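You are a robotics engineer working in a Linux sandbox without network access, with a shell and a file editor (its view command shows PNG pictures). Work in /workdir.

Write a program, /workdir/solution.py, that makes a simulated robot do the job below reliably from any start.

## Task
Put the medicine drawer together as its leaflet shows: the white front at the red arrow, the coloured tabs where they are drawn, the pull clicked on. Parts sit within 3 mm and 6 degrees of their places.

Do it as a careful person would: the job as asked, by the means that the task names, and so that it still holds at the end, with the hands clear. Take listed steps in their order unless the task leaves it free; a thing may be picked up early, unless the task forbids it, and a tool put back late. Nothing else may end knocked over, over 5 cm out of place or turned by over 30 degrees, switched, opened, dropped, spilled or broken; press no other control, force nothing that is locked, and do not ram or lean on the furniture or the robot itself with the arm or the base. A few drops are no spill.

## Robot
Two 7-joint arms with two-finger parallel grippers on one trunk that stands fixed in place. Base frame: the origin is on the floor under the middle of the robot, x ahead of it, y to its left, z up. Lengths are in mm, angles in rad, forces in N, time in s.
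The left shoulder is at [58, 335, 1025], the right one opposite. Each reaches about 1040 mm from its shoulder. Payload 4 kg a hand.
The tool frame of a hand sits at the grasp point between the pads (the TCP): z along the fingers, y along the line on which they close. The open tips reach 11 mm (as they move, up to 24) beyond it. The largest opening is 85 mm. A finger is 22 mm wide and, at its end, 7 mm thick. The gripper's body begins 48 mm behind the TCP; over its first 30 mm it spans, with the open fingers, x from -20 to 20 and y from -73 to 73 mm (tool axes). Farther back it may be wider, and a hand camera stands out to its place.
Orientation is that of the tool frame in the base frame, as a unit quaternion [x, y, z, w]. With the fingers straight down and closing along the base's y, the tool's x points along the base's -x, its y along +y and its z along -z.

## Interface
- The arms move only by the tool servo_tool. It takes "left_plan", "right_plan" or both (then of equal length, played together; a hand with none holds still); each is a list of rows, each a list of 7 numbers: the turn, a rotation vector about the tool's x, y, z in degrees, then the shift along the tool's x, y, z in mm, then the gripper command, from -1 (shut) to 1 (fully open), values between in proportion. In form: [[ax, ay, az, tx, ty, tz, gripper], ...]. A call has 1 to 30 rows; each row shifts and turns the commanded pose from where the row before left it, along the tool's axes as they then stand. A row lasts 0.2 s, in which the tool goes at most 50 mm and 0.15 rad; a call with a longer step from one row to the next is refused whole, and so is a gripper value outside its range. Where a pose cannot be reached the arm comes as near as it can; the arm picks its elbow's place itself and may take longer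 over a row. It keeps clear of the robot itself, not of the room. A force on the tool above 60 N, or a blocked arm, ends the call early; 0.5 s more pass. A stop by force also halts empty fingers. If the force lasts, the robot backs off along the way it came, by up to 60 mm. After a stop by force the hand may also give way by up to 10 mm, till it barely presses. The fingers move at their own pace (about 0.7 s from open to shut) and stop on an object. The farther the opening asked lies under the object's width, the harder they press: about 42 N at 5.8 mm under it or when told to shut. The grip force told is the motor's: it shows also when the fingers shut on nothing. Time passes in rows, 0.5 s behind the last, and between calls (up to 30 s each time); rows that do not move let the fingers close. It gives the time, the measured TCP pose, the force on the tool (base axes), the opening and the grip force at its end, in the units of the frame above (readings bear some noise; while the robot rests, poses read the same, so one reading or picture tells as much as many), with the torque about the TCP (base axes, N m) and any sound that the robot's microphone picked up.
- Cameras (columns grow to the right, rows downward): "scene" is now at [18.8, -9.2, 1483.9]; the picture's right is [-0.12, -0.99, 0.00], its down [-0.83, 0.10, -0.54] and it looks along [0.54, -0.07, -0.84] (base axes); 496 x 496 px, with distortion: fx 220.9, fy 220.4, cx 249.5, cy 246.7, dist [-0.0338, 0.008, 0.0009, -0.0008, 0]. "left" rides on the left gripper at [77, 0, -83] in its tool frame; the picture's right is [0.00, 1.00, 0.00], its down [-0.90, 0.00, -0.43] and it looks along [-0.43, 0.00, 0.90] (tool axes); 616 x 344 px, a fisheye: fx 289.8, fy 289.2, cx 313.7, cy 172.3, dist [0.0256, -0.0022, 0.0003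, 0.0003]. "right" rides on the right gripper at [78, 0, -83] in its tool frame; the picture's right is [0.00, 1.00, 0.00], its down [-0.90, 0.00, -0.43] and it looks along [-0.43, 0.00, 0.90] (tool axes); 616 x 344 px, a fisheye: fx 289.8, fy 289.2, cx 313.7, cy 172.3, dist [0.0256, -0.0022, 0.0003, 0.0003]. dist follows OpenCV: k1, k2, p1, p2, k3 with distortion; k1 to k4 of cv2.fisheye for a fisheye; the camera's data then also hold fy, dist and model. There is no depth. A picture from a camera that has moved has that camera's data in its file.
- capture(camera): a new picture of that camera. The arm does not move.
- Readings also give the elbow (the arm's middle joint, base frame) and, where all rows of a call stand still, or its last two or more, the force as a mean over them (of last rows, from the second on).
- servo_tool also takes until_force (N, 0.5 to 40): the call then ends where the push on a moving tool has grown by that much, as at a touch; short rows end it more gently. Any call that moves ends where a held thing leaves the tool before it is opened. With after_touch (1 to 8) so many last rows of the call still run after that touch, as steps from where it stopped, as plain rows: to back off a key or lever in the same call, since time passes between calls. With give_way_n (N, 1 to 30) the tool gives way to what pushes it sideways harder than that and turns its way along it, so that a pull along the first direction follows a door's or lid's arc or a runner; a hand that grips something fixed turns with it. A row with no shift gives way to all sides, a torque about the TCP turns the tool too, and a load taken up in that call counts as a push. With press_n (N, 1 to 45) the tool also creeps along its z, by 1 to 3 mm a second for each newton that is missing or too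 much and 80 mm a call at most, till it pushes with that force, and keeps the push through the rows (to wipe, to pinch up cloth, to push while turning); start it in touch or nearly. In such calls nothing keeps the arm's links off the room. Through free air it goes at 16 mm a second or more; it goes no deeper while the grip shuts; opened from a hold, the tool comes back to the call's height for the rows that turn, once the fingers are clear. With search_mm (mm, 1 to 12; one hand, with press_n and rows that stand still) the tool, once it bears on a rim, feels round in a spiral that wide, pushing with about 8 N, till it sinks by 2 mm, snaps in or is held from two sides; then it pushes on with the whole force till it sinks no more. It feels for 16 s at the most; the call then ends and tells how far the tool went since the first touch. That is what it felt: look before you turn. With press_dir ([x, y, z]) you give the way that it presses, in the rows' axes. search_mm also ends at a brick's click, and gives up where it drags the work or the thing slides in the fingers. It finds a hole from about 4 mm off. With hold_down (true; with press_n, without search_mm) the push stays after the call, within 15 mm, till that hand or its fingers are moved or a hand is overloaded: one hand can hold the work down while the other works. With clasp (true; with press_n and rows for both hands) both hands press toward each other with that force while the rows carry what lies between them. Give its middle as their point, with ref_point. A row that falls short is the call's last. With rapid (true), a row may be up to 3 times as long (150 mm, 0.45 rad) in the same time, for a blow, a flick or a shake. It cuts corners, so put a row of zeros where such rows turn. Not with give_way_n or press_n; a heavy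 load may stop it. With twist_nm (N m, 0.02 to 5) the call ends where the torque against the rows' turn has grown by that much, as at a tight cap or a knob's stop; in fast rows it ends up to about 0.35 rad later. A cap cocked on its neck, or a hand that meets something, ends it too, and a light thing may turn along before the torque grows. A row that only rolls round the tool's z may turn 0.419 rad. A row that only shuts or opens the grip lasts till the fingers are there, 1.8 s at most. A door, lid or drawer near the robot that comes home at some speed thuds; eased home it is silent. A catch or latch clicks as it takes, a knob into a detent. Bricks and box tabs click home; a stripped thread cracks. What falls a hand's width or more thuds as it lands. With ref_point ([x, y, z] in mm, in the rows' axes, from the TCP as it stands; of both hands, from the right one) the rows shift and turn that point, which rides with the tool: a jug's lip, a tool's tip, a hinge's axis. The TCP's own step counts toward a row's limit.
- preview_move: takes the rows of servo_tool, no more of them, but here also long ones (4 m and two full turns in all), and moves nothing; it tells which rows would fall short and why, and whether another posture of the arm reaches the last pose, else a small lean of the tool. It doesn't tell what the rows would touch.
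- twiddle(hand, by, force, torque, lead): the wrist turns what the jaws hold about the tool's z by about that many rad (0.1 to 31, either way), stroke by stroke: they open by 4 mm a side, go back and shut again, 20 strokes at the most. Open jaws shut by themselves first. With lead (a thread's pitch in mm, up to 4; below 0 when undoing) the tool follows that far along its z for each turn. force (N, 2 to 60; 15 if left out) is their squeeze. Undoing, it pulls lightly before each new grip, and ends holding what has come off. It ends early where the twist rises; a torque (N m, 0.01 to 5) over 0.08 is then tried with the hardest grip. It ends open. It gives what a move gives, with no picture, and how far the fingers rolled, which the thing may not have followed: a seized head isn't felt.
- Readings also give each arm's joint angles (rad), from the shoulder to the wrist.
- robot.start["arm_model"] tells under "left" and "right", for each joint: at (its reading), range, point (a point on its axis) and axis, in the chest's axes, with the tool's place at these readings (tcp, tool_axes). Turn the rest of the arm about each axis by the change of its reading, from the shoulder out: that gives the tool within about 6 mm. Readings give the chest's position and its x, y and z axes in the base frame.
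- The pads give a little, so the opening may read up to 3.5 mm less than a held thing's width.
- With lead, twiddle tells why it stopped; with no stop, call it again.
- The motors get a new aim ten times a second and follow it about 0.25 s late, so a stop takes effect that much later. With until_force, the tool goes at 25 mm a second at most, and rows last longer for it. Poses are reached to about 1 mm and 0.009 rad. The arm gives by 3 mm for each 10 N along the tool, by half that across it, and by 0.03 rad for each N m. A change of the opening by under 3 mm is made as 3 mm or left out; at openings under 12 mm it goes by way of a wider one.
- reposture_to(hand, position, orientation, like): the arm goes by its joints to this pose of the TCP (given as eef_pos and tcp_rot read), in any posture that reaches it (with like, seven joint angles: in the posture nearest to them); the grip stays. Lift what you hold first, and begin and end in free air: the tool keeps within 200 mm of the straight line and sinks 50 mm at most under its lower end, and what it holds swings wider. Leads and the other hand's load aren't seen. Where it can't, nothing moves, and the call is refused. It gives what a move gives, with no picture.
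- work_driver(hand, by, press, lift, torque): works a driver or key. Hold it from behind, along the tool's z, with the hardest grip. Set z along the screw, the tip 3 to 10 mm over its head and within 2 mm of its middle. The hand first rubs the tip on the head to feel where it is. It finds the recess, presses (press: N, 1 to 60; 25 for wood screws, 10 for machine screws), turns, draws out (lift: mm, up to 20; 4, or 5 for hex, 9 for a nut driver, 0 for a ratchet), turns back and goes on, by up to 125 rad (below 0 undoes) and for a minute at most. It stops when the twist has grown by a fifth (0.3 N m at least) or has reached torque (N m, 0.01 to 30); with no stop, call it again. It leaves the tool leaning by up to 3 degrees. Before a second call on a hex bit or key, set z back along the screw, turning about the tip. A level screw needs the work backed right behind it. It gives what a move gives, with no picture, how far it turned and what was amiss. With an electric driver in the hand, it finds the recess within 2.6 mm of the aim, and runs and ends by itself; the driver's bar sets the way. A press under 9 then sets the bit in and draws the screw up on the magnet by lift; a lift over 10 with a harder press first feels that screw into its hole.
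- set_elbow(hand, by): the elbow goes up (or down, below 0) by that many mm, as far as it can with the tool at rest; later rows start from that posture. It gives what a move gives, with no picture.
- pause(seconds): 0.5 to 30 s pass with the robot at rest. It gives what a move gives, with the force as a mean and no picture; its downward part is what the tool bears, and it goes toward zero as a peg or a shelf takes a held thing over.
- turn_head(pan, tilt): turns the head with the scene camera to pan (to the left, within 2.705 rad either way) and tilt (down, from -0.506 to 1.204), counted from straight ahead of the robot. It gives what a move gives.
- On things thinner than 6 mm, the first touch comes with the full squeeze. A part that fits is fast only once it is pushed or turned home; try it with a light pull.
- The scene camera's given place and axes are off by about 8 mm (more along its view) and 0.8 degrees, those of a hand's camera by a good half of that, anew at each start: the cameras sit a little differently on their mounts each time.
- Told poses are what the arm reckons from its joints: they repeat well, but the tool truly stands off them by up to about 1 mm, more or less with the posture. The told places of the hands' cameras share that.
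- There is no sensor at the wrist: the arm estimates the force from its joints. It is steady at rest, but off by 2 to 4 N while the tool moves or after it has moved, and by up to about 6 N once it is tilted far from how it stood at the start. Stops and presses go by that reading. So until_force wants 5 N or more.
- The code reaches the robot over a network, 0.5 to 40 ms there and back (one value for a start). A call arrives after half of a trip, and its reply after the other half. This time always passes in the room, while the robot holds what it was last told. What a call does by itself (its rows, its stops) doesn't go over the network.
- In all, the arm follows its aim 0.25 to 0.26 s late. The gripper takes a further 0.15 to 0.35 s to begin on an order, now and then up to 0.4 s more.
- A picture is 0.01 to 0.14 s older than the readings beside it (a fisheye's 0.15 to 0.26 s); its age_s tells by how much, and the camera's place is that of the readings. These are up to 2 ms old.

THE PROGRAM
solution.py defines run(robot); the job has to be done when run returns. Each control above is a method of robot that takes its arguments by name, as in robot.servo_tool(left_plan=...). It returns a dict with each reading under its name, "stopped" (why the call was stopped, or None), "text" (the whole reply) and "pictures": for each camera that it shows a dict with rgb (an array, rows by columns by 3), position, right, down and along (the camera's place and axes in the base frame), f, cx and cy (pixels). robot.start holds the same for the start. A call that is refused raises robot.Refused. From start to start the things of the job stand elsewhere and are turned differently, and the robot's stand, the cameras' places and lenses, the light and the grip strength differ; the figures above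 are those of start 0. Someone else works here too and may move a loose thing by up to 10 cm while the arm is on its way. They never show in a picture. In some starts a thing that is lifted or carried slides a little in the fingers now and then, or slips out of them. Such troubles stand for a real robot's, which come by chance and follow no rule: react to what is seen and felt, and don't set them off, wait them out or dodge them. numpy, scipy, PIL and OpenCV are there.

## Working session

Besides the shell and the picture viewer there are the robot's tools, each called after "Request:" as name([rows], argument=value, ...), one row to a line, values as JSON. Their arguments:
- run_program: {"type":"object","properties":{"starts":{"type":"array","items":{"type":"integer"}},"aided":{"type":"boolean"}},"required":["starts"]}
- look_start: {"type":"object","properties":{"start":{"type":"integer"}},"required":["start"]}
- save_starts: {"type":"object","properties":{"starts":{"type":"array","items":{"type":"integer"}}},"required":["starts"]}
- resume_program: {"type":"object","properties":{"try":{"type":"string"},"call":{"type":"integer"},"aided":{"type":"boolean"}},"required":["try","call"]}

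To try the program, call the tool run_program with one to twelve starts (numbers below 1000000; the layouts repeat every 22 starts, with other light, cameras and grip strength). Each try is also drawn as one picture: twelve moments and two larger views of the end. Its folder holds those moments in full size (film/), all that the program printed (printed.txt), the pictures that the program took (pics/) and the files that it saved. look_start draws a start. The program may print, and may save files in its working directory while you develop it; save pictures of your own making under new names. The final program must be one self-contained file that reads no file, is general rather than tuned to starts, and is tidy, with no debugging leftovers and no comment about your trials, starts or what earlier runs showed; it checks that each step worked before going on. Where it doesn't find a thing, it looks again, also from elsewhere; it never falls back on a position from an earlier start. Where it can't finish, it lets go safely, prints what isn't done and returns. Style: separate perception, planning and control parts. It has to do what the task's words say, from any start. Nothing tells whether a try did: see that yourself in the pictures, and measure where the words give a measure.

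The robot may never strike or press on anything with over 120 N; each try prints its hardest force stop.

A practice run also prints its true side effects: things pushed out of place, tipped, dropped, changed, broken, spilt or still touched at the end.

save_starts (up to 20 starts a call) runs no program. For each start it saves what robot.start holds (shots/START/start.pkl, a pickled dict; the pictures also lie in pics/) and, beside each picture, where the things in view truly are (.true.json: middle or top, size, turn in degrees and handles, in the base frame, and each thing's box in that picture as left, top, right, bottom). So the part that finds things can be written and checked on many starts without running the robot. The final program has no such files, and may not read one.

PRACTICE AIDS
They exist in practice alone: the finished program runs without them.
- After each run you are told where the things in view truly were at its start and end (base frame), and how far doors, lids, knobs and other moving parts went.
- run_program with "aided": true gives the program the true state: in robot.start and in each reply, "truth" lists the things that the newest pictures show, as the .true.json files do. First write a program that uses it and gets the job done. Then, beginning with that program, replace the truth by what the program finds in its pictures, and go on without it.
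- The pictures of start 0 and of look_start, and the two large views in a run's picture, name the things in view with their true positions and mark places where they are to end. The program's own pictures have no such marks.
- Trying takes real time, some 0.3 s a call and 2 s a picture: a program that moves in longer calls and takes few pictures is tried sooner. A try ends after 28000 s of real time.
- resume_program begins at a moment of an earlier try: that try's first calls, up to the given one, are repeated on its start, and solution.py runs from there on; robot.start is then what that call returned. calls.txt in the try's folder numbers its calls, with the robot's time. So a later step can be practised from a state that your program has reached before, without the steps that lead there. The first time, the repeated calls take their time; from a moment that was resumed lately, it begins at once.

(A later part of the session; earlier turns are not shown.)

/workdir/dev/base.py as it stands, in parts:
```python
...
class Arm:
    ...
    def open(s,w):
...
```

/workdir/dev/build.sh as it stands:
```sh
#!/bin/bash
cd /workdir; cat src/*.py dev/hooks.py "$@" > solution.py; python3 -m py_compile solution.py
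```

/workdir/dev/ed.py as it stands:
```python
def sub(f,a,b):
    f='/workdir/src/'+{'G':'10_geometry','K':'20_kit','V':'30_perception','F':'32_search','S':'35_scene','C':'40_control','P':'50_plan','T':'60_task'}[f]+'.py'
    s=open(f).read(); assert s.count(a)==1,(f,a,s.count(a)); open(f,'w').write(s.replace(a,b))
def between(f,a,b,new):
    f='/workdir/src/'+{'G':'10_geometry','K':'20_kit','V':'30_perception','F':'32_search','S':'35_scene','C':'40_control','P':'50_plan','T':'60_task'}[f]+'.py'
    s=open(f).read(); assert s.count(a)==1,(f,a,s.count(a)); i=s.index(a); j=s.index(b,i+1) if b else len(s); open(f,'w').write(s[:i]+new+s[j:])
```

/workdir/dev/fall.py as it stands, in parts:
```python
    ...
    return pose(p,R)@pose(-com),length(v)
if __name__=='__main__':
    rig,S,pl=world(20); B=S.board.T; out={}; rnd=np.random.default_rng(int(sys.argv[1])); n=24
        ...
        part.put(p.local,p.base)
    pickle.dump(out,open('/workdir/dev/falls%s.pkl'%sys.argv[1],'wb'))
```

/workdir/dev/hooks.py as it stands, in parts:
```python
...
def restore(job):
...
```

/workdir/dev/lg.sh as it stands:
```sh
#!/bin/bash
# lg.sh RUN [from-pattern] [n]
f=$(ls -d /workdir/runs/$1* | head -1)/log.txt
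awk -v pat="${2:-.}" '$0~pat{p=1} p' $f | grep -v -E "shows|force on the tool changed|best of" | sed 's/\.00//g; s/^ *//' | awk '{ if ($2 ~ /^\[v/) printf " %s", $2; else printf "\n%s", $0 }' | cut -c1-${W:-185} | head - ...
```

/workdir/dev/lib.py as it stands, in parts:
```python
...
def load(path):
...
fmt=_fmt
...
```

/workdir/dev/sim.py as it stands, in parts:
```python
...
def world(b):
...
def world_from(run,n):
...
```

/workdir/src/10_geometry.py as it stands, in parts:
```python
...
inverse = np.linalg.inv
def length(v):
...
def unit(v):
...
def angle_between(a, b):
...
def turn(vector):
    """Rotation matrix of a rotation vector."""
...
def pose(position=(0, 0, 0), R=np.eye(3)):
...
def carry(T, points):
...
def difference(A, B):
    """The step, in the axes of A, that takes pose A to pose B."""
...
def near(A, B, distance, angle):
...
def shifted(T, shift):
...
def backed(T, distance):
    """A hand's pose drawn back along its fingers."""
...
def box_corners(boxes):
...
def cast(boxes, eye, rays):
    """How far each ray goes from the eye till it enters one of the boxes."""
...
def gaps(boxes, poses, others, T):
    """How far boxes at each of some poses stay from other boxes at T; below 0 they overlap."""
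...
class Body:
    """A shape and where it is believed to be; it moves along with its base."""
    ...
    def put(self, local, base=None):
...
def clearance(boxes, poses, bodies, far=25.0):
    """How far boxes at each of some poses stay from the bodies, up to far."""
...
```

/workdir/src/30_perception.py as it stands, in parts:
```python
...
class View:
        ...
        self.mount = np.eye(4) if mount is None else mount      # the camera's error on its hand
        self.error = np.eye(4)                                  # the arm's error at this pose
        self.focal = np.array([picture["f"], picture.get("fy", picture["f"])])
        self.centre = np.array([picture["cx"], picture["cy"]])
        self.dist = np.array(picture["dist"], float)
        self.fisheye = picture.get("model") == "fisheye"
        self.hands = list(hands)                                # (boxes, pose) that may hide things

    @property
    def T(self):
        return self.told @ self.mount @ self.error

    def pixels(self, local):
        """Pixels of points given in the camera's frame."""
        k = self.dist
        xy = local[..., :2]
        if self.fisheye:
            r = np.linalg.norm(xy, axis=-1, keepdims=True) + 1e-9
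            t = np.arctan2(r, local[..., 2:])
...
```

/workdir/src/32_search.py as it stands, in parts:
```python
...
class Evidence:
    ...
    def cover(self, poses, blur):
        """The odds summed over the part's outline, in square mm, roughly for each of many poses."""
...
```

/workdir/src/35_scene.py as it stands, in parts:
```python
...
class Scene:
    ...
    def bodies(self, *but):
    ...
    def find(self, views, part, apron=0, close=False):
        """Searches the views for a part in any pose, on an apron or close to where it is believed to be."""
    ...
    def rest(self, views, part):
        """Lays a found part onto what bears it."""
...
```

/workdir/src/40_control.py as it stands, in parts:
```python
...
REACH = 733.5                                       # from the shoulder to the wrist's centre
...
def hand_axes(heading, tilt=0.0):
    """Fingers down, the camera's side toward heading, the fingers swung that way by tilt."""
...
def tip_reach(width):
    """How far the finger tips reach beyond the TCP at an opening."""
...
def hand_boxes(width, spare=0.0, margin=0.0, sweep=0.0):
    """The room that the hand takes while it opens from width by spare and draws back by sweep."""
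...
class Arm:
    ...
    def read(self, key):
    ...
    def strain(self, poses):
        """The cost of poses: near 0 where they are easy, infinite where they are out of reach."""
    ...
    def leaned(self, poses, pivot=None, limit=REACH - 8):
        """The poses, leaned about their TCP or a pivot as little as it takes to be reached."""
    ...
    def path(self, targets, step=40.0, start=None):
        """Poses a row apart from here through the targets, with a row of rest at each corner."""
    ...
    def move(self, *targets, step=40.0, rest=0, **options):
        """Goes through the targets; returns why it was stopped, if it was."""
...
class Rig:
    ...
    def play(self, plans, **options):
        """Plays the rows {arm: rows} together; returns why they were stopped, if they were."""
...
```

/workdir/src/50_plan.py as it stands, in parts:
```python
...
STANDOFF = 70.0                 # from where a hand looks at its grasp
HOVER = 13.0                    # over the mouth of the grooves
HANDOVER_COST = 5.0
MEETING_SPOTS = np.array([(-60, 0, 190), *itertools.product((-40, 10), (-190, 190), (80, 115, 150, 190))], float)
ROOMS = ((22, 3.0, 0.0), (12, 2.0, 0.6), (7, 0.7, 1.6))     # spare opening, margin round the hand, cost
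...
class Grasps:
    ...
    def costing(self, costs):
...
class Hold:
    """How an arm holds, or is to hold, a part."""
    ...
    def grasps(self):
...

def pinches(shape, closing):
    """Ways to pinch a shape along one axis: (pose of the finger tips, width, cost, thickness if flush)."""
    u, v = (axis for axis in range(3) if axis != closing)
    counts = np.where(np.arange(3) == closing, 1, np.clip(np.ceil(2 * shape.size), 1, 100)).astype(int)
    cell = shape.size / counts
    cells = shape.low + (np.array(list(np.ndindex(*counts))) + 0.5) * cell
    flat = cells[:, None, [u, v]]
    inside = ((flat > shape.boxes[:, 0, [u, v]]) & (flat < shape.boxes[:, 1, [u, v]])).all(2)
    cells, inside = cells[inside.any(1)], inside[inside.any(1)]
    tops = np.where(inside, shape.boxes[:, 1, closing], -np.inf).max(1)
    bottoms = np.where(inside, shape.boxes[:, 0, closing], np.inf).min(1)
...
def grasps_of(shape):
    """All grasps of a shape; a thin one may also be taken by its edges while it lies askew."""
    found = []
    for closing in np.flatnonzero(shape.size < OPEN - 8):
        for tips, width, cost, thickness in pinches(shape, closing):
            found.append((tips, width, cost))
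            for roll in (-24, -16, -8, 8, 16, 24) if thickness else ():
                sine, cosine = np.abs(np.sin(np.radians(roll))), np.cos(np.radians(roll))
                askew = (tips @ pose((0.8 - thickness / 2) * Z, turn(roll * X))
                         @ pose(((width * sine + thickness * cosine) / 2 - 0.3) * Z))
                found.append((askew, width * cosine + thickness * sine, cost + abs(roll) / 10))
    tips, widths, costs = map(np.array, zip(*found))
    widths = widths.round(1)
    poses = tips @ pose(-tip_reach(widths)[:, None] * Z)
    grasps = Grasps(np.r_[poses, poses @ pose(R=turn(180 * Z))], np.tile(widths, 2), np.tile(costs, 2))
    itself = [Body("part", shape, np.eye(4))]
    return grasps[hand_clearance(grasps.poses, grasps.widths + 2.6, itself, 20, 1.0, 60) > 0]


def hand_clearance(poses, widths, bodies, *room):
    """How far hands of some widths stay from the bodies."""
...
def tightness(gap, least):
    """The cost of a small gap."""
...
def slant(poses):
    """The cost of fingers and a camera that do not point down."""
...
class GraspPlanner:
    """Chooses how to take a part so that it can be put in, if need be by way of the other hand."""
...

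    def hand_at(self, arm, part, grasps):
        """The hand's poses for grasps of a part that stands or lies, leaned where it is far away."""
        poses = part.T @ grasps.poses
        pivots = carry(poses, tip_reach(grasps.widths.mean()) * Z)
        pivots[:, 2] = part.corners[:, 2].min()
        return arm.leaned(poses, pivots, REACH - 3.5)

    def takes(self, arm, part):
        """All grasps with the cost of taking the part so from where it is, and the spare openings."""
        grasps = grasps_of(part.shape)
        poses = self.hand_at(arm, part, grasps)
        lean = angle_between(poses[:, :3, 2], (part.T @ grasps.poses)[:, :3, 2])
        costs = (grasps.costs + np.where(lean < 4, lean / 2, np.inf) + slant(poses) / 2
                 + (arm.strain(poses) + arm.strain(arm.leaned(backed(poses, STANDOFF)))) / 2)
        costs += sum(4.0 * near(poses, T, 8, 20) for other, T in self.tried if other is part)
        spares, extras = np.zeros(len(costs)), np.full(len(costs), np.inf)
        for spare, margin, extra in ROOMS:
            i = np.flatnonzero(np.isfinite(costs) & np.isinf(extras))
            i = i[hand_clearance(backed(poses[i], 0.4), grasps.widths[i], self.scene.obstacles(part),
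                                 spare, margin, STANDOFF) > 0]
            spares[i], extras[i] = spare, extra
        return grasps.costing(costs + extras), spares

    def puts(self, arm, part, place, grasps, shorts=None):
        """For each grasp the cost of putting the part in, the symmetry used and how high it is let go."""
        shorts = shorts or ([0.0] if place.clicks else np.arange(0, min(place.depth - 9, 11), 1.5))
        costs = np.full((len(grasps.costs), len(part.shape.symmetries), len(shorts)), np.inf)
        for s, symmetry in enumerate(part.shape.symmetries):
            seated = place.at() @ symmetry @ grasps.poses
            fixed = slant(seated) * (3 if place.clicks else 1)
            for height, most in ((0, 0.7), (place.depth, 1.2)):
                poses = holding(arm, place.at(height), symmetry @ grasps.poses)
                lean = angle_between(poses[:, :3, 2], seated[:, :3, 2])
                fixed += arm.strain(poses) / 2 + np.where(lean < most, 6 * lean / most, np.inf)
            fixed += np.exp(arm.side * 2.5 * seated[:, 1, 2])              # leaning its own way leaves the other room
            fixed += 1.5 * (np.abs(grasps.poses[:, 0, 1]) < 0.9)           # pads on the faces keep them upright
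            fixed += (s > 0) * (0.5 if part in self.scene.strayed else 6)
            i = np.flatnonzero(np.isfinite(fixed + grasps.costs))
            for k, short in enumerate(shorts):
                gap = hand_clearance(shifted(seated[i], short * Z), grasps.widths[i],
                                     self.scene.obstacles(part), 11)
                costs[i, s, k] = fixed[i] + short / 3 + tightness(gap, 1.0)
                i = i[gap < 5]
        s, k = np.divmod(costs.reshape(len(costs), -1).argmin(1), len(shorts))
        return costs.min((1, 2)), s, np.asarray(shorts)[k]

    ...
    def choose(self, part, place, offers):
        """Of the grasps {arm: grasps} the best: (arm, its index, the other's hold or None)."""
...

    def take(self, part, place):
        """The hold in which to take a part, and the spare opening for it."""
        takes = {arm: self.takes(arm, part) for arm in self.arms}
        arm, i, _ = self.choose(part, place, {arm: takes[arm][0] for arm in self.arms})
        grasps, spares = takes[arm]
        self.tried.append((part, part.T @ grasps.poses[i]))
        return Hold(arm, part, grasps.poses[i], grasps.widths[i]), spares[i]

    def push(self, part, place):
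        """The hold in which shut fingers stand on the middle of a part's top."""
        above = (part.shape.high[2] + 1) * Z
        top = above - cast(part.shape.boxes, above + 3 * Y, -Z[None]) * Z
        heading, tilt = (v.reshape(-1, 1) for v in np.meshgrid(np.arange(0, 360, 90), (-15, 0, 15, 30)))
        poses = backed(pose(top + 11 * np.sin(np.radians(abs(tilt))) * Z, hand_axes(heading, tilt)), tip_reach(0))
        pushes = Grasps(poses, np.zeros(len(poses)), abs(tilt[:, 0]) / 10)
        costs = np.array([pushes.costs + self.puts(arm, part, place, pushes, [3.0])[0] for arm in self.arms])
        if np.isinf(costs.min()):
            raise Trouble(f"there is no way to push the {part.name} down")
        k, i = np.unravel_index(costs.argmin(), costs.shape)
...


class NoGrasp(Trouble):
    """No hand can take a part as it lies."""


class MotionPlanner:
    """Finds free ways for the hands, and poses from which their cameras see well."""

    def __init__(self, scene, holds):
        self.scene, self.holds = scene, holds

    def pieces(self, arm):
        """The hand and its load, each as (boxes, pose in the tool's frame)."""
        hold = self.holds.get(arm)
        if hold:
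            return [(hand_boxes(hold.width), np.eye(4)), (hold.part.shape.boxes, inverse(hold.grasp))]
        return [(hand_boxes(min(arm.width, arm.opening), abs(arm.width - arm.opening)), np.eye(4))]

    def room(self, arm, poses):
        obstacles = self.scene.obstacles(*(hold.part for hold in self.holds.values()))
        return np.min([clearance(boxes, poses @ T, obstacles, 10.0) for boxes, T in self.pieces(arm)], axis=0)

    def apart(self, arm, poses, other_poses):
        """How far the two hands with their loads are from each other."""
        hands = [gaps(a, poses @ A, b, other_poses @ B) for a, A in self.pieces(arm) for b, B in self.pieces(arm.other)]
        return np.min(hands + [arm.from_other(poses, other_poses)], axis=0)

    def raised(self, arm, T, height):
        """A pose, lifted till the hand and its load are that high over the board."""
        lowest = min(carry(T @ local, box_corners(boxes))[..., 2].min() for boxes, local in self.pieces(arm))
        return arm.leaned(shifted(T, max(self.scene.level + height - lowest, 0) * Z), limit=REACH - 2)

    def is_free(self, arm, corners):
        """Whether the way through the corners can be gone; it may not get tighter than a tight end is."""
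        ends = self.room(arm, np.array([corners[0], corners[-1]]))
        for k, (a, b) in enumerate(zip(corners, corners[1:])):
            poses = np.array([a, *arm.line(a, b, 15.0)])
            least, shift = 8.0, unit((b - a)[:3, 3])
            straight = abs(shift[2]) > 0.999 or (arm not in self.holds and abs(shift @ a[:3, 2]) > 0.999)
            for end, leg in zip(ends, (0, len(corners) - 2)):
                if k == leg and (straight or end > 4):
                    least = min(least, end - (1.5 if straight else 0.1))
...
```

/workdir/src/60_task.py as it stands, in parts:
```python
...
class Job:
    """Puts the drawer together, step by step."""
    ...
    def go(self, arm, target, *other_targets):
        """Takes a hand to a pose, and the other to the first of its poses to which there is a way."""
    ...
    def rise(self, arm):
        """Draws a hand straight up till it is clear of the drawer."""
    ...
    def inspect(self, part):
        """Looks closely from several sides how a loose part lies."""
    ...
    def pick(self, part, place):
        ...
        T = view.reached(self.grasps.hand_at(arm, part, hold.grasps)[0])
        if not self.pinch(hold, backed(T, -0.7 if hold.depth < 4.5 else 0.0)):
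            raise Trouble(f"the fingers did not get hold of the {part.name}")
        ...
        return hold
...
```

```bash
cd /workdir/dev && cat > cover.py <<'E'
# offline: how many of the fallen poses have a plan. usage: cover.py SEED [name-filter] 
from sim import *
import sys
note=lambda *a:0
import lib; lib.note=note
def cases(seed,only=''):
    falls=pickle.load(open('/workdir/dev/falls%s.pkl'%seed,'rb'))
    for k in range(24):
        rig,S,pl=world((20,70,-30,-80)[k%4]); G=GraspPlanner(S,rig.arms)
        for name,p in pl.items():
            part=S.parts[name]
            if only in name:
                part.put(falls[name][0][k],S.board); S.strayed.add(part); G.tried.clear()
                yield name,k,falls[name][1][k],rig,S,G,part,p
            part.put(p.local,p.base)
def lie(S,part):
    T=inverse(S.board.T)@part.T
    return 'mid%s n%s l%s'%(fmt(carry(T,part.shape.middle).round()).replace('.00',''),fmt(T[:3,0].round(1)).replace('0 ',' '),fmt(T[:3,1].round(1)).replace('0 ',' '))
if __name__=='__main__':
    res={}
    for name,k,s,rig,S,G,part,p in cases(sys.argv[1],(sys.argv+[''])[2]):
        n=sum(np.isfinite(G.takes(a,part)[0].costs).sum() for a in rig.arms)
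        res.setdefault(name,[]).append((k,n,lie(S,part)))
    for name,r in res.items():
        print(name,'none: %d/18 near, %d/6 far'%(sum(n==0 for k,n,_ in r if k<18),sum(n==0 for k,n,_ in r if k>=18)))
        for k,n,l in r:
            if n==0: print('    ',k,l)
E
export OMP_NUM_THREADS=1; time (python3 cover.py 0 > /tmp/c0.txt 2>&1 & python3 cover.py 1 > /tmp/c1.txt 2>&1; wait); cat /tmp/c0.txt; grep none /tmp/c1.txt
```

```text
back none: 3/18 near, 0/6 far
     2 mid[-41 191 15] n[-0.0 0.0 -1.00] l[-0.0 1.0 0.00]
     11 mid[-95 197 15] n[-0.0 -0.0 1.00] l[0.0 1.0 0.00]
     13 mid[-43 199 15] n[-0.0 0.0 -1.00] l[-0.0 1.0 0.00]
front none: 0/18 near, 0/6 far
long divider none: 6/18 near, 0/6 far
     3 mid[-10 -96 18] n[0.0 0.7 -0.70] l[-1.0 0.0 -0.00]
     4 mid[-11 -110 8] n[0.0 0.3 1.00] l[-1.0 0.0 -0.00]
     8 mid[-6 -112 9] n[-0.0 0.3 0.90] l[-1.0 -0.1 0.00]
     10 mid[0 -114 9] n[0.0 0.3 1.00] l[-1.0 0.0 -0.00]
     13 mid[-4 -84 23] n[0.0 1.0 -0.10] l[-1.0 0.0 0.00]
     15 mid[-6 -92 21] n[0.0 0.9 -0.50] l[-1.0 0.0 -0.00]
first short divider none: 2/18 near, 0/6 far
     4 mid[24 155 8] n[0.3 0.0 -1.00] l[-0.0 1.0 0.00]
     10 mid[24 168 8] n[0.3 0.0 -1.00] l[-0.0 1.0 0.00]
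second short divider none: 2/18 near, 0/6 far
     3 mid[63 159 11] n[-0.4 -0.0 -0.90] l[-0.0 1.0 0.00]
     15 mid[70 190 10] n[-0.3 0.0 -0.90] l[0.1 1.0 -0.00]
third short divider none: 4/18 near, 0/6 far
     5 mid[92 156 10] n[0.4 -0.0 -0.90] l[0.1 1.0 0.00]
     6 mid[86 160 8] n[0.3 -0.0 -1.00] l[0.0 1.0 0.00]
     8 mid[86 161 8] n[0.3 0.0 -1.00] l[-0.0 1.0 0.00]
     11 mid[98 159 11] n[0.4 -0.0 -0.90] l[0.0 1.0 0.00]
red tab none: 0/18 near, 5/6 far
     18 mid[-25 -22 10] n[-0.0 -0.0 -1.00] l[-0.1 1.0 0.00]
     19 mid[-78 -52 10] n[-0.0 0.0 -1.00] l[0.1 1.0 -0.00]
     20 mid[-29 19 10] n[-0.0 0.0 -1.00] l[0.0 1.0 -0.00]
     21 mid[-21 48 10] n[0.0 -0.0 1.00] l[-1.0 -0.2 0.00]
     22 mid[-38 -44 20] n[1.0 -0.0 0.00] l[0.0 -0.0 -1.00]
yellow tab none: 0/18 near, 1/6 far
     20 mid[24 -52 21] n[0.7 0.7 0.00] l[-0.7 0.7 0.00]
blue tab none: 0/18 near, 3/6 far
     18 mid[67 -20 21] n[1.0 0.1 0.00] l[-0.1 1.0 -0.00]
     21 mid[62 -20 21] n[1.0 -0.0 0.00] l[-0.0 -1.0 -0.00]
     23 mid[64 38 21] n[0.9 0.4 0.00] l[0.4 -0.9 0.00]
pull none: 0/18 near, 0/6 far
name plate none: 0/18 near, 1/6 far
     18 mid[-51 -107 8] n[0.1 -0.2 -1.00] l[0.9 -0.5 0.20]
back none: 4/18 near, 1/6 far
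front none: 0/18 near, 0/6 far
long divider none: 4/18 near, 0/6 far
first short divider none: 1/18 near, 0/6 far
second short divider none: 1/18 near, 0/6 far
third short divider none: 1/18 near, 0/6 far
red tab none: 0/18 near, 6/6 far
yellow tab none: 0/18 near, 4/6 far
blue tab none: 0/18 near, 5/6 far
pull none: 0/18 near, 0/6 far
name plate none: 0/18 near, 1/6 far
real	0m51.029s
user	1m34.736s
sys	0m5.804s
```

```bash
cd /workdir/dev && python3 - <<'E'
from ed import *
between('P','class NoGrasp(Trouble):','class MotionPlanner','''class NoGrasp(Trouble):
    """No hand can take a part as it lies."""


class ShovePlanner:
    """Finds how shut fingers can shove a part that no hand can take to where one can."""

    def __init__(self, scene, grasps):
        self.scene, self.grasps = scene, grasps
        self.tried = []             # (where the part lay, way) of the shoves so far

    def slides(self, part):
        """The level ways along which a part is free to slide on the board, each with its distances."""
        board, distances = self.scene.board.T, np.arange(0, 111, 3.0)
        ways = [unit(s * part.T[:3, 1] * (1, 1, 0)) for s in (-1, 1) if abs(part.T[2, 1]) < 0.7]
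        for way in [turn(angle * Z) @ board[:3, 0] for angle in range(0, 360, 45)] + ways:
            poses = shifted(part.T, distances[:, None] * way)
            gap = clearance(part.shape.boxes, poses, self.scene.bodies(part))
            out = (np.abs(carry(inverse(board) @ poses, part.shape.middle) + 10 * X)[:, :2] - (130, 275)).max(1)
            free = np.minimum.accumulate((gap > min(gap[0], 0) - 1.2) & (out <= max(out[0], 0)))
            if free[4]:
                yield way, distances[free][:3:-1][::4][::-1]

    def fingers(self, arm, part, way):
        """Poses of shut fingers that are about to touch a part from behind, and their costs."""
        side, tips = np.cross(Z, way), hand_boxes(0)[:2]
        points = carry(part.T, part.shape.points) - part.middle
        strip = points[np.abs(points @ side) < 20]
        rear = strip[strip @ way < (strip @ way).min() + 8]
        aside, below, heading, tilt, roll = (v.reshape(-1, 1) for v in np.meshgrid(
            np.arange(-15, 16, 1.5), (1.5, 3, 6, 10, 16), np.arange(0, 360, 90), (-20, 0, 20, 40), (-20, 0, 20)))
        R = hand_axes(np.degrees(np.arctan2(way[1], way[0])) + heading, tilt) @ turn(roll * X)
        corners = carry(pose(R=R), box_corners(tips)[:, 1::2].reshape(-1, 3))
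        touch = part.middle + (rear @ way).min() * way + aside * side + (rear[:, 2].max() - below) * Z
        poses = pose(touch - (corners @ way).max(1)[:, None] * way - (corners @ side).mean(1)[:, None] * side
                     - corners[..., 2].min(1)[:, None] * Z, R)
        bite = -gaps(tips, shifted(poses, 10 * way), *part.thing)
        costs = arm.strain(poses) + 2 * tightness(bite, 0.9) + slant(poses) + (np.abs(aside) / 8 + np.abs(roll) / 20)[:, 0]
        i = np.flatnonzero(np.isfinite(costs))
        i = i[clearance(hand_boxes(0, sweep=STANDOFF), shifted(poses[i], -RUN_UP * way), [part]) > 3]
        return poses[i], costs[i]

    def ease(self, part, shift):
        """The cost of taking a part after a shift."""
        moved = Body(part.name, part.shape, shifted(part.T, shift))
        costs = np.sort(np.concatenate([self.grasps.takes(arm, moved, part)[0].costs for arm in self.grasps.arms]))
        return np.minimum(costs[:30], 25).mean()

    def shove(self, part):
        """The best shove as (arm, its pose at the first touch, shift)."""
        plans, obstacles = [], self.scene.obstacles(part)
        for way, distances in self.slides(part):
            gains = [self.ease(part, d * way) + d / 40 for d in distances]
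            repeats = sum(6.0 * (length(part.middle - middle) < 10 and way @ old > 0.9) for middle, old in self.tried)
            for arm in self.grasps.arms:
                poses, costs = self.fingers(arm, part, way)
                gap, gone = np.full(len(poses), 8.0), -RUN_UP
                for distance, gain in zip(distances, gains):
                    for d in np.linspace(gone, distance, 2 + int((distance - gone) / 13)):
                        i = np.flatnonzero(gap > 0.5)
                        gap[i] = np.minimum(gap[i], clearance(hand_boxes(0, sweep=STANDOFF), shifted(poses[i], d * way), obstacles, 8.0))
                    gone, total = distance, costs + 2 * tightness(gap, 0.5) + arm.strain(shifted(poses, distance * way))
                    if np.isfinite(total).any():
                        plans.append((gain + repeats + total.min() / 2, arm, poses[total.argmin()], distance * way))
        if not plans:
            raise NoGrasp(f"there is no way to hold or shove the {part.name}")
        cost, arm, T, shift = min(plans, key=lambda plan: plan[0])
        self.tried.append((part.middle, unit(shift)))
        note("SHOVE", part.name, arm.name, cost, self.ease(part, shift), shift, T[:3, 2], T[:3, 0])
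        return arm, T, shift


''')
sub('P','''HANDOVER_COST = 5.0
''','''RUN_UP = 8.0                    # behind a part, fingers come down to shove it
HANDOVER_COST = 5.0
''')
sub('P','''    def takes(self, arm, part):
        """All grasps with the cost of taking the part so from where it is, and the spare openings."""''','''    def takes(self, arm, part, *but):
        """All grasps with the cost of taking the part so from where it is, and the spare openings."""''')
sub('P','''grasps.widths[i], self.scene.obstacles(part),
                                 spare''','''grasps.widths[i], self.scene.obstacles(part, *but),
                                 spare''')
E
cat > shove_t.py <<'E'
from cover import *
import lib
lib.note=lambda *a: print('      ',*[fmt(b) for b in a[2:]]) if a[0]=='SHOVE' else 0
def test(tag,S,G,part):
    t=time.time(); print(tag,lie(S,part))
    try: ShovePlanner(S,G).shove(part)
    except Trouble as e: print('      ',e)
    T.append(time.time()-t)
T=[]
if sys.argv[1]=='real':
    for run,n,name in (('025_start28',5,'back'),('025_start29',13,'long divider'),('024_start15',5,'back')):
        rig,S,pl,views=world_from(run,n); part=S.parts[name]; S.missing.add(part); S.find(views,part,1,close=True); S.rest(views,part)
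        test(run,S,GraspPlanner(S,rig.arms),part)
else:
  for name,k,s,rig,S,G,part,p in cases(sys.argv[1],(sys.argv+[''])[2]):
    if 'tab' not in name and not any(np.isfinite(G.takes(a,part)[0].costs).any() for a in rig.arms): test('%s %d'%(name[:7],k),S,G,part)
print('max time',max(T))
E
export OMP_NUM_THREADS=1; (python3 shove_t.py real > /tmp/c0.txt 2>&1 & python3 shove_t.py 0 > /tmp/c1.txt 2>&1; wait); cat /tmp/c0.txt /tmp/c1.txt | sed 's/\.00//g' | awk '/^ /{printf "%s",substr($0,6);next}{printf "\n%s",$0}'
```

```text
025_start28 mid[-92 166 13] n[0.4 0.0 -0.90] l[0.0 -1.0 0]  right 25.58 25 [-12 -0.01 0] [-0 0.34 -0.94] [-0 0.94 0.34]
025_start29 mid[-4 -81 23] n[-0.0 -1.0 -0] l[1.0 -0.0 -0]  right 7.27 2.56 [72 0.03 -0] [-0 0.64 -0.77] [-0 0.77 0.64]
024_start15 mid[-27 154 21] n[0.8 0.0 -0.60] l[0.0 -1.0 -0]  left 9.87 4.31 [-76.44 76.30 -0.01] [0.45 0.45 -0.77] [0.54 0.54 0.64]
max time 17.58475923538208
back 2 mid[-41 191 15] n[-0.0 0.0 -1] l[-0.0 1.0 0]  left 2.22 0.99 [12 0 0] [0 0 -1] [1 0 0]
long di 3 mid[-10 -96 18] n[0.0 0.7 -0.70] l[-1.0 0.0 -0]  right 5.23 2.30 [-48 0 -0] [0 0.34 -0.94] [0 0.94 0.34]
second  3 mid[63 159 11] n[-0.4 -0.0 -0.90] l[-0.0 1.0 0]  left 9.27 6.29 [-16.97 16.97 0] [0.24 -0.24 -0.94] [0.71 0.71 0]
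long di 4 mid[-11 -110 8] n[0.0 0.3 1] l[-1.0 0.0 -0]  right 7.01 3.13 [-96 0 0] [0 0.64 -0.77] [0 0.77 0.64]
first s 4 mid[24 155 8] n[0.3 0.0 -1] l[-0.0 1.0 0]  left 26.40 25 [0.04 -12 -0] [0 -0.34 -0.94] [1 0 0]
third s 5 mid[92 156 10] n[0.4 -0.0 -0.90] l[0.1 1.0 0]  left 26.28 25 [-8.49 8.49 0] [0.24 0.24 -0.94] [0.66 0.66 0.34]
third s 6 mid[86 160 8] n[0.3 -0.0 -1] l[0.0 1.0 0]  left 6.61 4.40 [-33.94 33.94 0] [0.24 -0.24 -0.94] [0.66 -0.66 0.34]
long di 8 mid[-6 -112 9] n[-0.0 0.3 0.90] l[-1.0 -0.1 0]  right 6.85 2.97 [-108 0 0] [0.34 -0 -0.94] [0.94 -0 0.34]
third s 8 mid[86 161 8] n[0.3 0.0 -1] l[-0.0 1.0 0]  left 6.78 4.41 [-33.94 33.94 0] [0.24 -0.24 -0.94] [0.66 -0.66 0.34]
long di 10 mid[0 -114 9] n[0.0 0.3 1] l[-1.0 0.0 -0]  right 7.71 3.15 [-107.98 2.21 -0] [0.34 -0.01 -0.94] [0.94 -0.02 0.34]
first s 10 mid[24 168 8] n[0.3 0.0 -1] l[-0.0 1.0 0]  right 26.44 25 [0.01 -12 -0] [0.64 0 -0.77] [0.77 0 0.64]
back 11 mid[-95 197 15] n[-0.0 -0.0 1] l[0.0 1.0 0]  right 2.66 1.32 [-18 0 0] [0.34 -0 -0.94] [0.94 -0 0.34]
third s 11 mid[98 159 11] n[0.4 -0.0 -0.90] l[0.0 1.0 0]  right 8.08 5.43 [-42.43 42.43 0] [0.47 -0.01 -0.88] [0.66 0.66 0.34]
back 13 mid[-43 199 15] n[-0.0 0.0 -1] l[-0.0 1.0 0]  left 2.50 0.96 [24 0 0] [0 0 -1] [1 0 0]
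long di 13 mid[-4 -84 23] n[0.0 1.0 -0.10] l[-1.0 0.0 0]  right 6.86 2.64 [72 -0.14 -0] [0 0.34 -0.94] [0 0.94 0.34]
long di 15 mid[-6 -92 21] n[0.0 0.9 -0.50] l[-1.0 0.0 -0]  right 5.04 2.22 [-36 0 -0] [0.34 -0 -0.94] [0.94 -0 0.34]
second  15 mid[70 190 10] n[-0.3 0.0 -0.90] l[0.1 1.0 -0]  left 19.65 16.32 [7.73 71.58 -0] [-0.04 -0.34 -0.94] [-0.10 -0.93 0.34]
name pl 18 mid[-51 -107 8] n[0.1 -0.2 -1] l[0.9 -0.5 0.20]  right 6.24 3.70 [-87 0 0] [0 0.34 -0.94] [0 0.94 0.34]
max time 23.477133989334106
```

```bash
cd /workdir && cat dev/resume.sh && sed -n 18,36p runs/025_start28/calls.txt | cut -c1-100 && cat > /tmp/x1.py <<'E'

def run(robot):
    job = Job(robot); restore(job); S = job.scene; part = S.parts['back']
    try:
        job.inspect(part)
        for force in (3, 6):
            arm = job.rig.left; arm.opening = 0
            before = part.middle
            p = part.middle + (0, -10, 30)
            top = p - cast(part.shape.boxes, carry(inverse(part.T), p), (-Z @ part.T[:3, :3])[None])[0] * Z
            T = backed(pose(top, hand_axes(-90, 10)), tip_reach(0))
            job.go(arm, shifted(T, 25 * Z))
            arm.move(shifted(T, -5 * Z), until_force=6)
            note('touch', difference(T, arm.T), arm.read('ft_force'))
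            rows = arm.rows(arm.path([shifted(arm.T, 35 * Y)], 3))
            r = job.rig.play({arm: rows}, press_n=float(force), press_dir=[float(v) for v in -arm.T[2, :3]])
            note('dragged', r, (arm.T - T)[:3, 3], arm.read('ft_force'))
            job.rise(arm)
            job.inspect(part)
            print(force, part.middle - before)
    except Exception: print(_tb.format_exc()[-600:])
E
dev/resume.sh 025_start28 34 /tmp/x1.py
```

```text
#!/bin/bash
# resume.sh RUN CALL [extra files]
cd /workdir; f=$(ls runs/$1*/state_$2.pkl | head -1)
python3 -c "
import pickle,numpy as np
np.set_printoptions(legacy='1.25',precision=10)
print('from numpy import array\n_STATE =',pickle.load(open('$f','rb')));print('_st[\"calls\"] = $2')" > /tmp/state.py
shift; shift; dev/build.sh /tmp/state.py "$@"
18 51.0 s servo_tool
19 52.4 s servo_tool
20 54.1 s servo_tool
21 55.4 s servo_tool
22 56.3 s servo_tool
23 60.6 s servo_tool
24 60.6 s capture
25 60.7 s capture
26 65.2 s servo_tool
27 65.2 s capture
28 65.2 s capture
29 75.3 s servo_tool
30 75.3 s capture
31 78.3 s servo_tool
32 78.3 s capture
33 81.0 s servo_tool
34 81.0 s capture
35 89.8 s servo_tool
36 89.8 s capture
```

Request:
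resume_program(try="025_start28", call=34)

```text
start 28: the program ran to its end; ended at 137 s after 26 calls; force stops 0; side effects: none; picture: runs/026_start28/film.png
truly, at the start (base frame, mm): drawer front middle [560.0, 175.0, 786.0], turned -90.0 degrees; drawer back middle [620.0, 175.0, 776.0], turned 90.0 degrees; long divider middle [680.0, -165.0, 774.0], turned 0.0 degrees; short divider middle [680.0, 175.0, 774.0], turned -90.0 degrees; red index tab middle [680.0, -230.0, 775.0], turned -90.0 degrees; short divider middle [800.0, 175.0, 774.0], turned -90.0 degrees; yellow index tab middle [740.0, -230.0, 775.0], turned -90.0 degrees; short divider middle [740.0, 175.0, 774.0], turned -90.0 degrees; blue index tab middle [800.0, -230.0, 775.0], turned -90.0 degrees; name plate middle [670.0, -298.0, 769.0], turned -90.0 degrees; teal pull middle [576.0, -217.0, 775.0], turned -117.0 degrees; medicine drawer carcass middle [690.0, -30.0, 778.0], turned -90.0 degrees; drawer parts board middle [680.0, -30.0, 760.0], turned -90.0 degrees; folded green t-shirt middle [661.0, -475.0, 771.0], turned -89.0 degrees; folded green t-shirt middle [660.0, -484.0, 750.0], turned -91.0 degrees; plaster pack middle [565.0, 370.0, 748.0], turned -87.0 degrees
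truly, at the end (base frame, mm): drawer front middle [560.0, 175.0, 786.0], turned -90.0 degrees; drawer back middle [597.0, 136.0, 763.0], turned 90.0 degrees; long divider middle [680.0, -165.0, 774.0], turned 0.0 degrees; short divider middle [680.0, 175.0, 774.0], turned -90.0 degrees; red index tab middle [680.0, -230.0, 775.0], turned -90.0 degrees; short divider middle [800.0, 175.0, 774.0], turned -90.0 degrees; yellow index tab middle [740.0, -230.0, 775.0], turned -90.0 degrees; short divider middle [740.0, 175.0, 774.0], turned -90.0 degrees; blue index tab middle [800.0, -230.0, 775.0], turned -90.0 degrees; name plate middle [670.0, -298.0, 769.0], turned -90.0 degrees; teal pull middle [576.0, -217.0, 775.0], turned -117.0 degrees; medicine drawer carcass middle [690.0, -30.0, 778.0], turned -90.0 degrees; drawer parts board middle [680.0, -30.0, 760.0], turned -90.0 degrees; plaster pack middle [565.0, 370.0, 748.0], turned -87.0 degrees; gauze pack middle [640.0, 365.0, 748.0], turned -94.0 degrees; ointment pack middle [715.0, 370.0, 748.0], turned -88.0 degrees
3 [-0.23 -0.06 -0.  ]
6 [-0.33  0.28 -0.18]
```

```bash
cd /workdir && dev/lg.sh 026 | cut -c1-220
```

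```text
 [v001_close]
91.1 FIND back 2863 0.84 0.97 -0.21 [-68.54 165.69 21.97 148.87 0.17 -101.11]
91.1 rest 21.63 [-0.10]
99.8 touch [0.83 -0.26 -3.42 0.18 -0.26 -0.23] [-1.90 -0.90 1]
102.7 dragged None [0.06 34.67 3.21] [-3.30 -2.90 3.90] [v002_close]
114.0 FIND back 2863 0.84 0.97 -0.04 [-68.67 165.73 22.12 -148.76 -0.05 101.23]
114.0 rest 21.53 [-0.30]
122.6 touch [0.37 0.11 -3.40 -0.30 -0.10 -0.27] [-0.90 0.50 0.60]
125.6 dragged None [0.29 32.93 3.22] [-1.30 -2.60 5.50] [v003_close]
136.8 FIND back 2845 0.83 0.97 -0.08 [-68.87 165.71 21.85 -148.57 0.03 101.53]
136.8 rest 21.31 [-0.30]
```

```bash
cd /workdir/dev && python3 - <<'E'
from ed import *
sub('P','for roll in (-24, -16, -8, 8, 16, 24) if thickness else ():','for roll in (*range(-28, 0, 4), *range(4, 29, 4)) if thickness else ():')
sub('P','/ 2 - 0.3) * Z))','/ 2 - 0.6) * Z))')
sub('P','''            gap = clearance(part.shape.boxes, poses, self.scene.bodies(part))
''','''            gap = np.array([gaps(part.shape.boxes, poses, *body.thing) for body in self.scene.bodies(part)])
''')
sub('P','''(gap > min(gap[0], 0) - 1.2) & (out''','''(gap > np.minimum(gap[:, :1], 0) - 1.2).all(0) & (out''')
sub('P','''            repeats = sum(6.0 * (length(part.middle - middle) < 10 and way @ old > 0.9) for middle, old in self.tried)
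''','''            doubt = 10 * min(8 * np.abs(way @ part.T[:3, :3] * part.T[2, :3]).max(), 1)      # it may tip as it goes
            doubt += sum(6 * (length(part.middle - middle) < 10 and way @ old > 0.9) for middle, old in self.tried)
''')
sub('P','gain + repeats + total','gain + doubt + total')
sub('T','backed(T, -0.7 if hold.depth < 4.5 else 0.0)','backed(T, -1.0 if hold.width > 20 else 0.0)')
between('P','''
    @property
    def depth(self):''','''

def pinches''','')
E
export OMP_NUM_THREADS=1; (python3 shove_t.py 0 > /tmp/c0.txt 2>&1 & (python3 shove_t.py 1; python3 shove_t.py real) > /tmp/c1.txt 2>&1; wait); cat /tmp/c0.txt /tmp/c1.txt | sed 's/\.00//g' | awk '/^ /{printf "%s",substr($0,6);next}{printf "\n%s",$0}'
```

```text
back 2 mid[-41 191 15] n[-0.0 0.0 -1] l[-0.0 1.0 0]  left 2.82 1.59 [1.63 -35.96 -0] [0 0 -1] [0.05 -1 0]
long di 3 mid[-10 -96 18] n[0.0 0.7 -0.70] l[-1.0 0.0 -0]  right 5.23 2.30 [-48 0 -0] [0 0.34 -0.94] [0 0.94 0.34]
second  3 mid[63 159 11] n[-0.4 -0.0 -0.90] l[-0.0 1.0 0]  left 35.90 25 [15 0 0] [0 0 -1] [1 0 0]
long di 4 mid[-11 -110 8] n[0.0 0.3 1] l[-1.0 0.0 -0]  right 7.17 3.14 [-95.92 4.02 -0] [0.03 0.64 -0.77] [0.03 0.77 0.64]
long di 8 mid[-6 -112 9] n[-0.0 0.3 0.90] l[-1.0 -0.1 0]  right 7.72 2.97 [-107.72 -7.82 0] [0.34 0.02 -0.94] [0.94 0.07 0.34]
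long di 10 mid[0 -114 9] n[0.0 0.3 1] l[-1.0 0.0 -0]  right 7.90 3.15 [-107.98 2.21 -0] [0.34 -0.01 -0.94] [0.94 -0.02 0.34]
back 11 mid[-95 197 15] n[-0.0 -0.0 1] l[0.0 1.0 0]  left 3.90 1.91 [-0 -33 0] [-0.34 0 -0.94] [-0 -1 0]
third s 11 mid[98 159 11] n[0.4 -0.0 -0.90] l[0.0 1.0 0]  right 36.30 25 [-8.49 8.49 0] [0.47 -0.01 -0.88] [0.66 0.66 0.34]
back 13 mid[-43 199 15] n[-0.0 0.0 -1] l[-0.0 1.0 0]  left 3.05 1.59 [1.19 -44.98 -0] [0 0 -1] [0.03 -1 0]
long di 13 mid[-4 -84 23] n[0.0 1.0 -0.10] l[-1.0 0.0 0]  right 6.86 2.64 [72 -0.14 -0] [0 0.34 -0.94] [0 0.94 0.34]
long di 15 mid[-6 -92 21] n[0.0 0.9 -0.50] l[-1.0 0.0 -0]  right 5.04 2.22 [-36 0 -0] [0.34 -0 -0.94] [0.94 -0 0.34]
second  15 mid[70 190 10] n[-0.3 0.0 -0.90] l[0.1 1.0 -0]  left 10.87 6.80 [9.02 83.51 -0] [-0.04 -0.34 -0.94] [-0.10 -0.93 0.34]
name pl 18 mid[-51 -107 8] n[0.1 -0.2 -1] l[0.9 -0.5 0.20]  right 16.22 3.68 [-87 0 0] [0 0.34 -0.94] [0 0.94 0.34]
max time 13.591948509216309
long di 0 mid[-10 -89 23] n[-0.1 1.0 0] l[-1.0 -0.1 -0]  right 4.52 1.74 [-36 0 0] [0 0.64 -0.77] [0 0.77 0.64]
long di 4 mid[-11 -102 2] n[0.0 0.0 -1] l[-1.0 0.0 -0]  right 7.02 3.10 [-60 0.06 -0] [0 0.64 -0.77] [0 0.77 0.64]
third s 10 mid[73 179 10] n[0.3 0.0 1] l[-0.1 1.0 0]  left 10.14 4.84 [-4.67 56.81 0] [0.05 -0.64 -0.77] [0.06 -0.76 0.64]
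long di 14 mid[-14 -88 23] n[-0.0 1.0 -0.30] l[-1.0 -0.0 -0]  right 4.97 1.80 [-36 0 0] [0 0.64 -0.77] [0 0.77 0.64]
back 15 mid[-30 168 22] n[0.8 0.0 -0.60] l[-0.0 1.0 0]  right 25.86 25 [0 -15 -0] [-0 0.34 -0.94] [-0 0.94 0.34]
long di 15 mid[-6 -98 16] n[-0.0 0.6 -0.80] l[-1.0 -0.0 0]  right 5.78 2.99 [-48 -0 0] [0.32 0.34 -0.88] [0.94 0 0.34]
back 16 mid[-35 177 17] n[0.5 -0.0 -0.80] l[0.0 1.0 0]  left 25.54 25 [-0.01 -12 -0] [0 0 -1] [-0 -1 0]
name pl 22 mid[-76 -28 6] n[-0.0 -0.0 1] l[-0.0 -1.0 -0]  there is no way to hold or shove the name plate
back 23 mid[181 -50 0] n[0.1 0.0 1] l[0.6 0.8 -0.10]  there is no way to hold or shove the back
max time 13.632689714431763
025_start28 mid[-92 166 13] n[0.4 0.0 -0.90] l[0.0 -1.0 0]  left 23.65 22.16 [0.02 -12 0] [-0.34 -0 -0.94] [0 -1 0]
025_start29 mid[-4 -81 23] n[-0.0 -1.0 -0] l[1.0 -0.0 -0]  right 7.27 2.56 [72 0.03 -0] [-0 0.64 -0.77] [-0 0.77 0.64]
024_start15 mid[-27 154 21] n[0.8 0.0 -0.60] l[0.0 -1.0 -0]  left 37.34 25 [-12.74 12.72 -0] [0 0 -1] [0.71 -0.71 0]
max time 12.528605699539185
```

```bash
cd /workdir/dev && python3 - <<'E'
from ed import *
between('P','    def hand_at(self, arm, part, grasps):','    def puts(self','''    def reaches(self, arm, part, grasps, skew, obstacles):
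        """For grasps of a part that stands or lies: the hand's poses, its spare openings and the costs.

        The hand leans a little where it is far away. With a skew it comes at a slant
        to the part's faces, and the part swings round as the fingers shut.
        """
        pivots = (tip_reach(grasps.widths)[:, None] - 7) * Z
        wanted = part.T @ grasps.poses @ pose(pivots, turn(skew * X)) @ pose(-pivots)
        pivots = carry(wanted, tip_reach(grasps.widths.mean()) * Z)
        if not skew:
            pivots[:, 2] = part.corners[:, 2].min()
        poses = arm.leaned(wanted, pivots, REACH - 3.5)
        lean = angle_between(poses[:, :3, 2], wanted[:, :3, 2])
        costs = (grasps.costs + np.where(lean < 4, lean / 2, np.inf) + slant(poses) / 2 + np.sqrt(abs(skew))
                 + (arm.strain(poses) + arm.strain(arm.leaned(backed(poses, STANDOFF)))) / 2)
        costs += sum(4.0 * near(poses, T, 8, 20) for other, T in self.tried if other is part)
        spares, extras = np.zeros(len(costs)), np.full(len(costs), np.inf)
        for spare, margin, extra in ROOMS:
            i = np.flatnonzero(np.isfinite(costs) & np.isinf(extras))
            if skew:
                i = i[hand_clearance(poses[i], grasps.widths[i] + spare, [part], 0, margin, STANDOFF) > 0]
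            i = i[hand_clearance(backed(poses[i], 0.4), grasps.widths[i], obstacles, spare, margin, STANDOFF) > 0]
            spares[i], extras[i] = spare, extra
        return poses, spares, costs + extras

    def takes(self, arm, part, lying=None):
        """All grasps with the cost of taking a part so, and for each the hand's pose and spare opening."""
        grasps, obstacles, lying = grasps_of(part.shape), self.scene.obstacles(part), lying or part
        poses, spares, costs = self.reaches(arm, lying, grasps, 0, obstacles)
        on_faces = (np.abs(grasps.poses[:, 0, 1]) > 0.9) & (grasps.costs < 4) & (part in self.scene.strayed)
        for skew in SKEWS:
            i = np.flatnonzero(on_faces & np.isinf(costs))
            if len(i):
                poses[i], spares[i], costs[i] = self.reaches(arm, lying, grasps[i], skew, obstacles)
        return grasps.costing(costs), poses, spares

''')
between('P','    def take(self, part, place):','    def push(self','''    def take(self, part, place):
        """The hold in which to take a part, and for that the hand's pose in the part's frame and its opening."""
        takes = {arm: self.takes(arm, part) for arm in self.arms}
        arm, i, _ = self.choose(part, place, {arm: takes[arm][0] for arm in self.arms})
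        grasps, poses, spares = takes[arm]
        self.tried.append((part, poses[i]))
        return Hold(arm, part, grasps.poses[i], grasps.widths[i]), inverse(part.T) @ poses[i], grasps.widths[i] + spares[i]

''')
sub('P','self.grasps.takes(arm, moved, part)[0]','self.grasps.takes(arm, part, moved)[0]')
sub('P','''HANDOVER_COST = 5.0
''','''HANDOVER_COST = 5.0
SKEWS = (15, -15, 30, -30, 45, -45)
''')
E
export OMP_NUM_THREADS=1; (python3 shove_t.py 0 > /tmp/c0.txt 2>&1 & (python3 shove_t.py 1; python3 shove_t.py real) > /tmp/c1.txt 2>&1; wait); cat /tmp/c0.txt /tmp/c1.txt | sed 's/\.00//g' | awk '/^ /{printf "%s",substr($0,6);next}{printf "\n%s",$0}'
```

```text
back 2 mid[-41 191 15] n[-0.0 0.0 -1] l[-0.0 1.0 0]  left 2.82 1.59 [1.63 -35.96 -0] [0 0 -1] [0.05 -1 0]
long di 3 mid[-10 -96 18] n[0.0 0.7 -0.70] l[-1.0 0.0 -0]  right 5.23 2.30 [-48 0 -0] [0 0.34 -0.94] [0 0.94 0.34]
long di 4 mid[-11 -110 8] n[0.0 0.3 1] l[-1.0 0.0 -0]  right 7.17 3.14 [-95.92 4.02 -0] [0.03 0.64 -0.77] [0.03 0.77 0.64]
long di 8 mid[-6 -112 9] n[-0.0 0.3 0.90] l[-1.0 -0.1 0]  right 7.72 2.97 [-107.72 -7.82 0] [0.34 0.02 -0.94] [0.94 0.07 0.34]
long di 10 mid[0 -114 9] n[0.0 0.3 1] l[-1.0 0.0 -0]  right 7.90 3.15 [-107.98 2.21 -0] [0.34 -0.01 -0.94] [0.94 -0.02 0.34]
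back 11 mid[-95 197 15] n[-0.0 -0.0 1] l[0.0 1.0 0]  left 3.90 1.91 [-0 -33 0] [-0.34 0 -0.94] [-0 -1 0]
third s 11 mid[98 159 11] n[0.4 -0.0 -0.90] l[0.0 1.0 0]  right 36.30 25 [-8.49 8.49 0] [0.47 -0.01 -0.88] [0.66 0.66 0.34]
back 13 mid[-43 199 15] n[-0.0 0.0 -1] l[-0.0 1.0 0]  left 3.05 1.59 [1.19 -44.98 -0] [0 0 -1] [0.03 -1 0]
long di 13 mid[-4 -84 23] n[0.0 1.0 -0.10] l[-1.0 0.0 0]  right 6.86 2.64 [72 -0.14 -0] [0 0.34 -0.94] [0 0.94 0.34]
long di 15 mid[-6 -92 21] n[0.0 0.9 -0.50] l[-1.0 0.0 -0]  right 5.04 2.22 [-36 0 -0] [0.34 -0 -0.94] [0.94 -0 0.34]
name pl 18 mid[-51 -107 8] n[0.1 -0.2 -1] l[0.9 -0.5 0.20]  right 16.22 3.68 [-87 0 0] [0 0.34 -0.94] [0 0.94 0.34]
max time 38.861387491226196
long di 4 mid[-11 -102 2] n[0.0 0.0 -1] l[-1.0 0.0 -0]  right 7.02 3.10 [-60 0.06 -0] [0 0.64 -0.77] [0 0.77 0.64]
third s 10 mid[73 179 10] n[0.3 0.0 1] l[-0.1 1.0 0]  left 10.14 4.84 [-4.67 56.81 0] [0.05 -0.64 -0.77] [0.06 -0.76 0.64]
long di 14 mid[-14 -88 23] n[-0.0 1.0 -0.30] l[-1.0 -0.0 -0]  right 4.97 1.80 [-36 0 0] [0 0.64 -0.77] [0 0.77 0.64]
long di 15 mid[-6 -98 16] n[-0.0 0.6 -0.80] l[-1.0 -0.0 0]  right 5.78 2.99 [-48 -0 0] [0.32 0.34 -0.88] [0.94 0 0.34]
name pl 22 mid[-76 -28 6] n[-0.0 -0.0 1] l[-0.0 -1.0 -0]  there is no way to hold or shove the name plate
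back 23 mid[181 -50 0] n[0.1 0.0 1] l[0.6 0.8 -0.10]  there is no way to hold or shove the back
max time 39.6854944229126
025_start28 mid[-92 166 13] n[0.4 0.0 -0.90] l[0.0 -1.0 0]  left 22.59 21.10 [0.02 -12 0] [-0.34 -0 -0.94] [0 -1 0]
025_start29 mid[-4 -81 23] n[-0.0 -1.0 -0] l[1.0 -0.0 -0]  right 7.27 2.56 [72 0.03 -0] [-0 0.64 -0.77] [-0 0.77 0.64]
024_start15 mid[-27 154 21] n[0.8 0.0 -0.60] l[0.0 -1.0 -0]  left 19.33 7 [-12.74 12.72 -0] [0 0 -1] [0.71 -0.71 0]
max time 36.150519371032715
```

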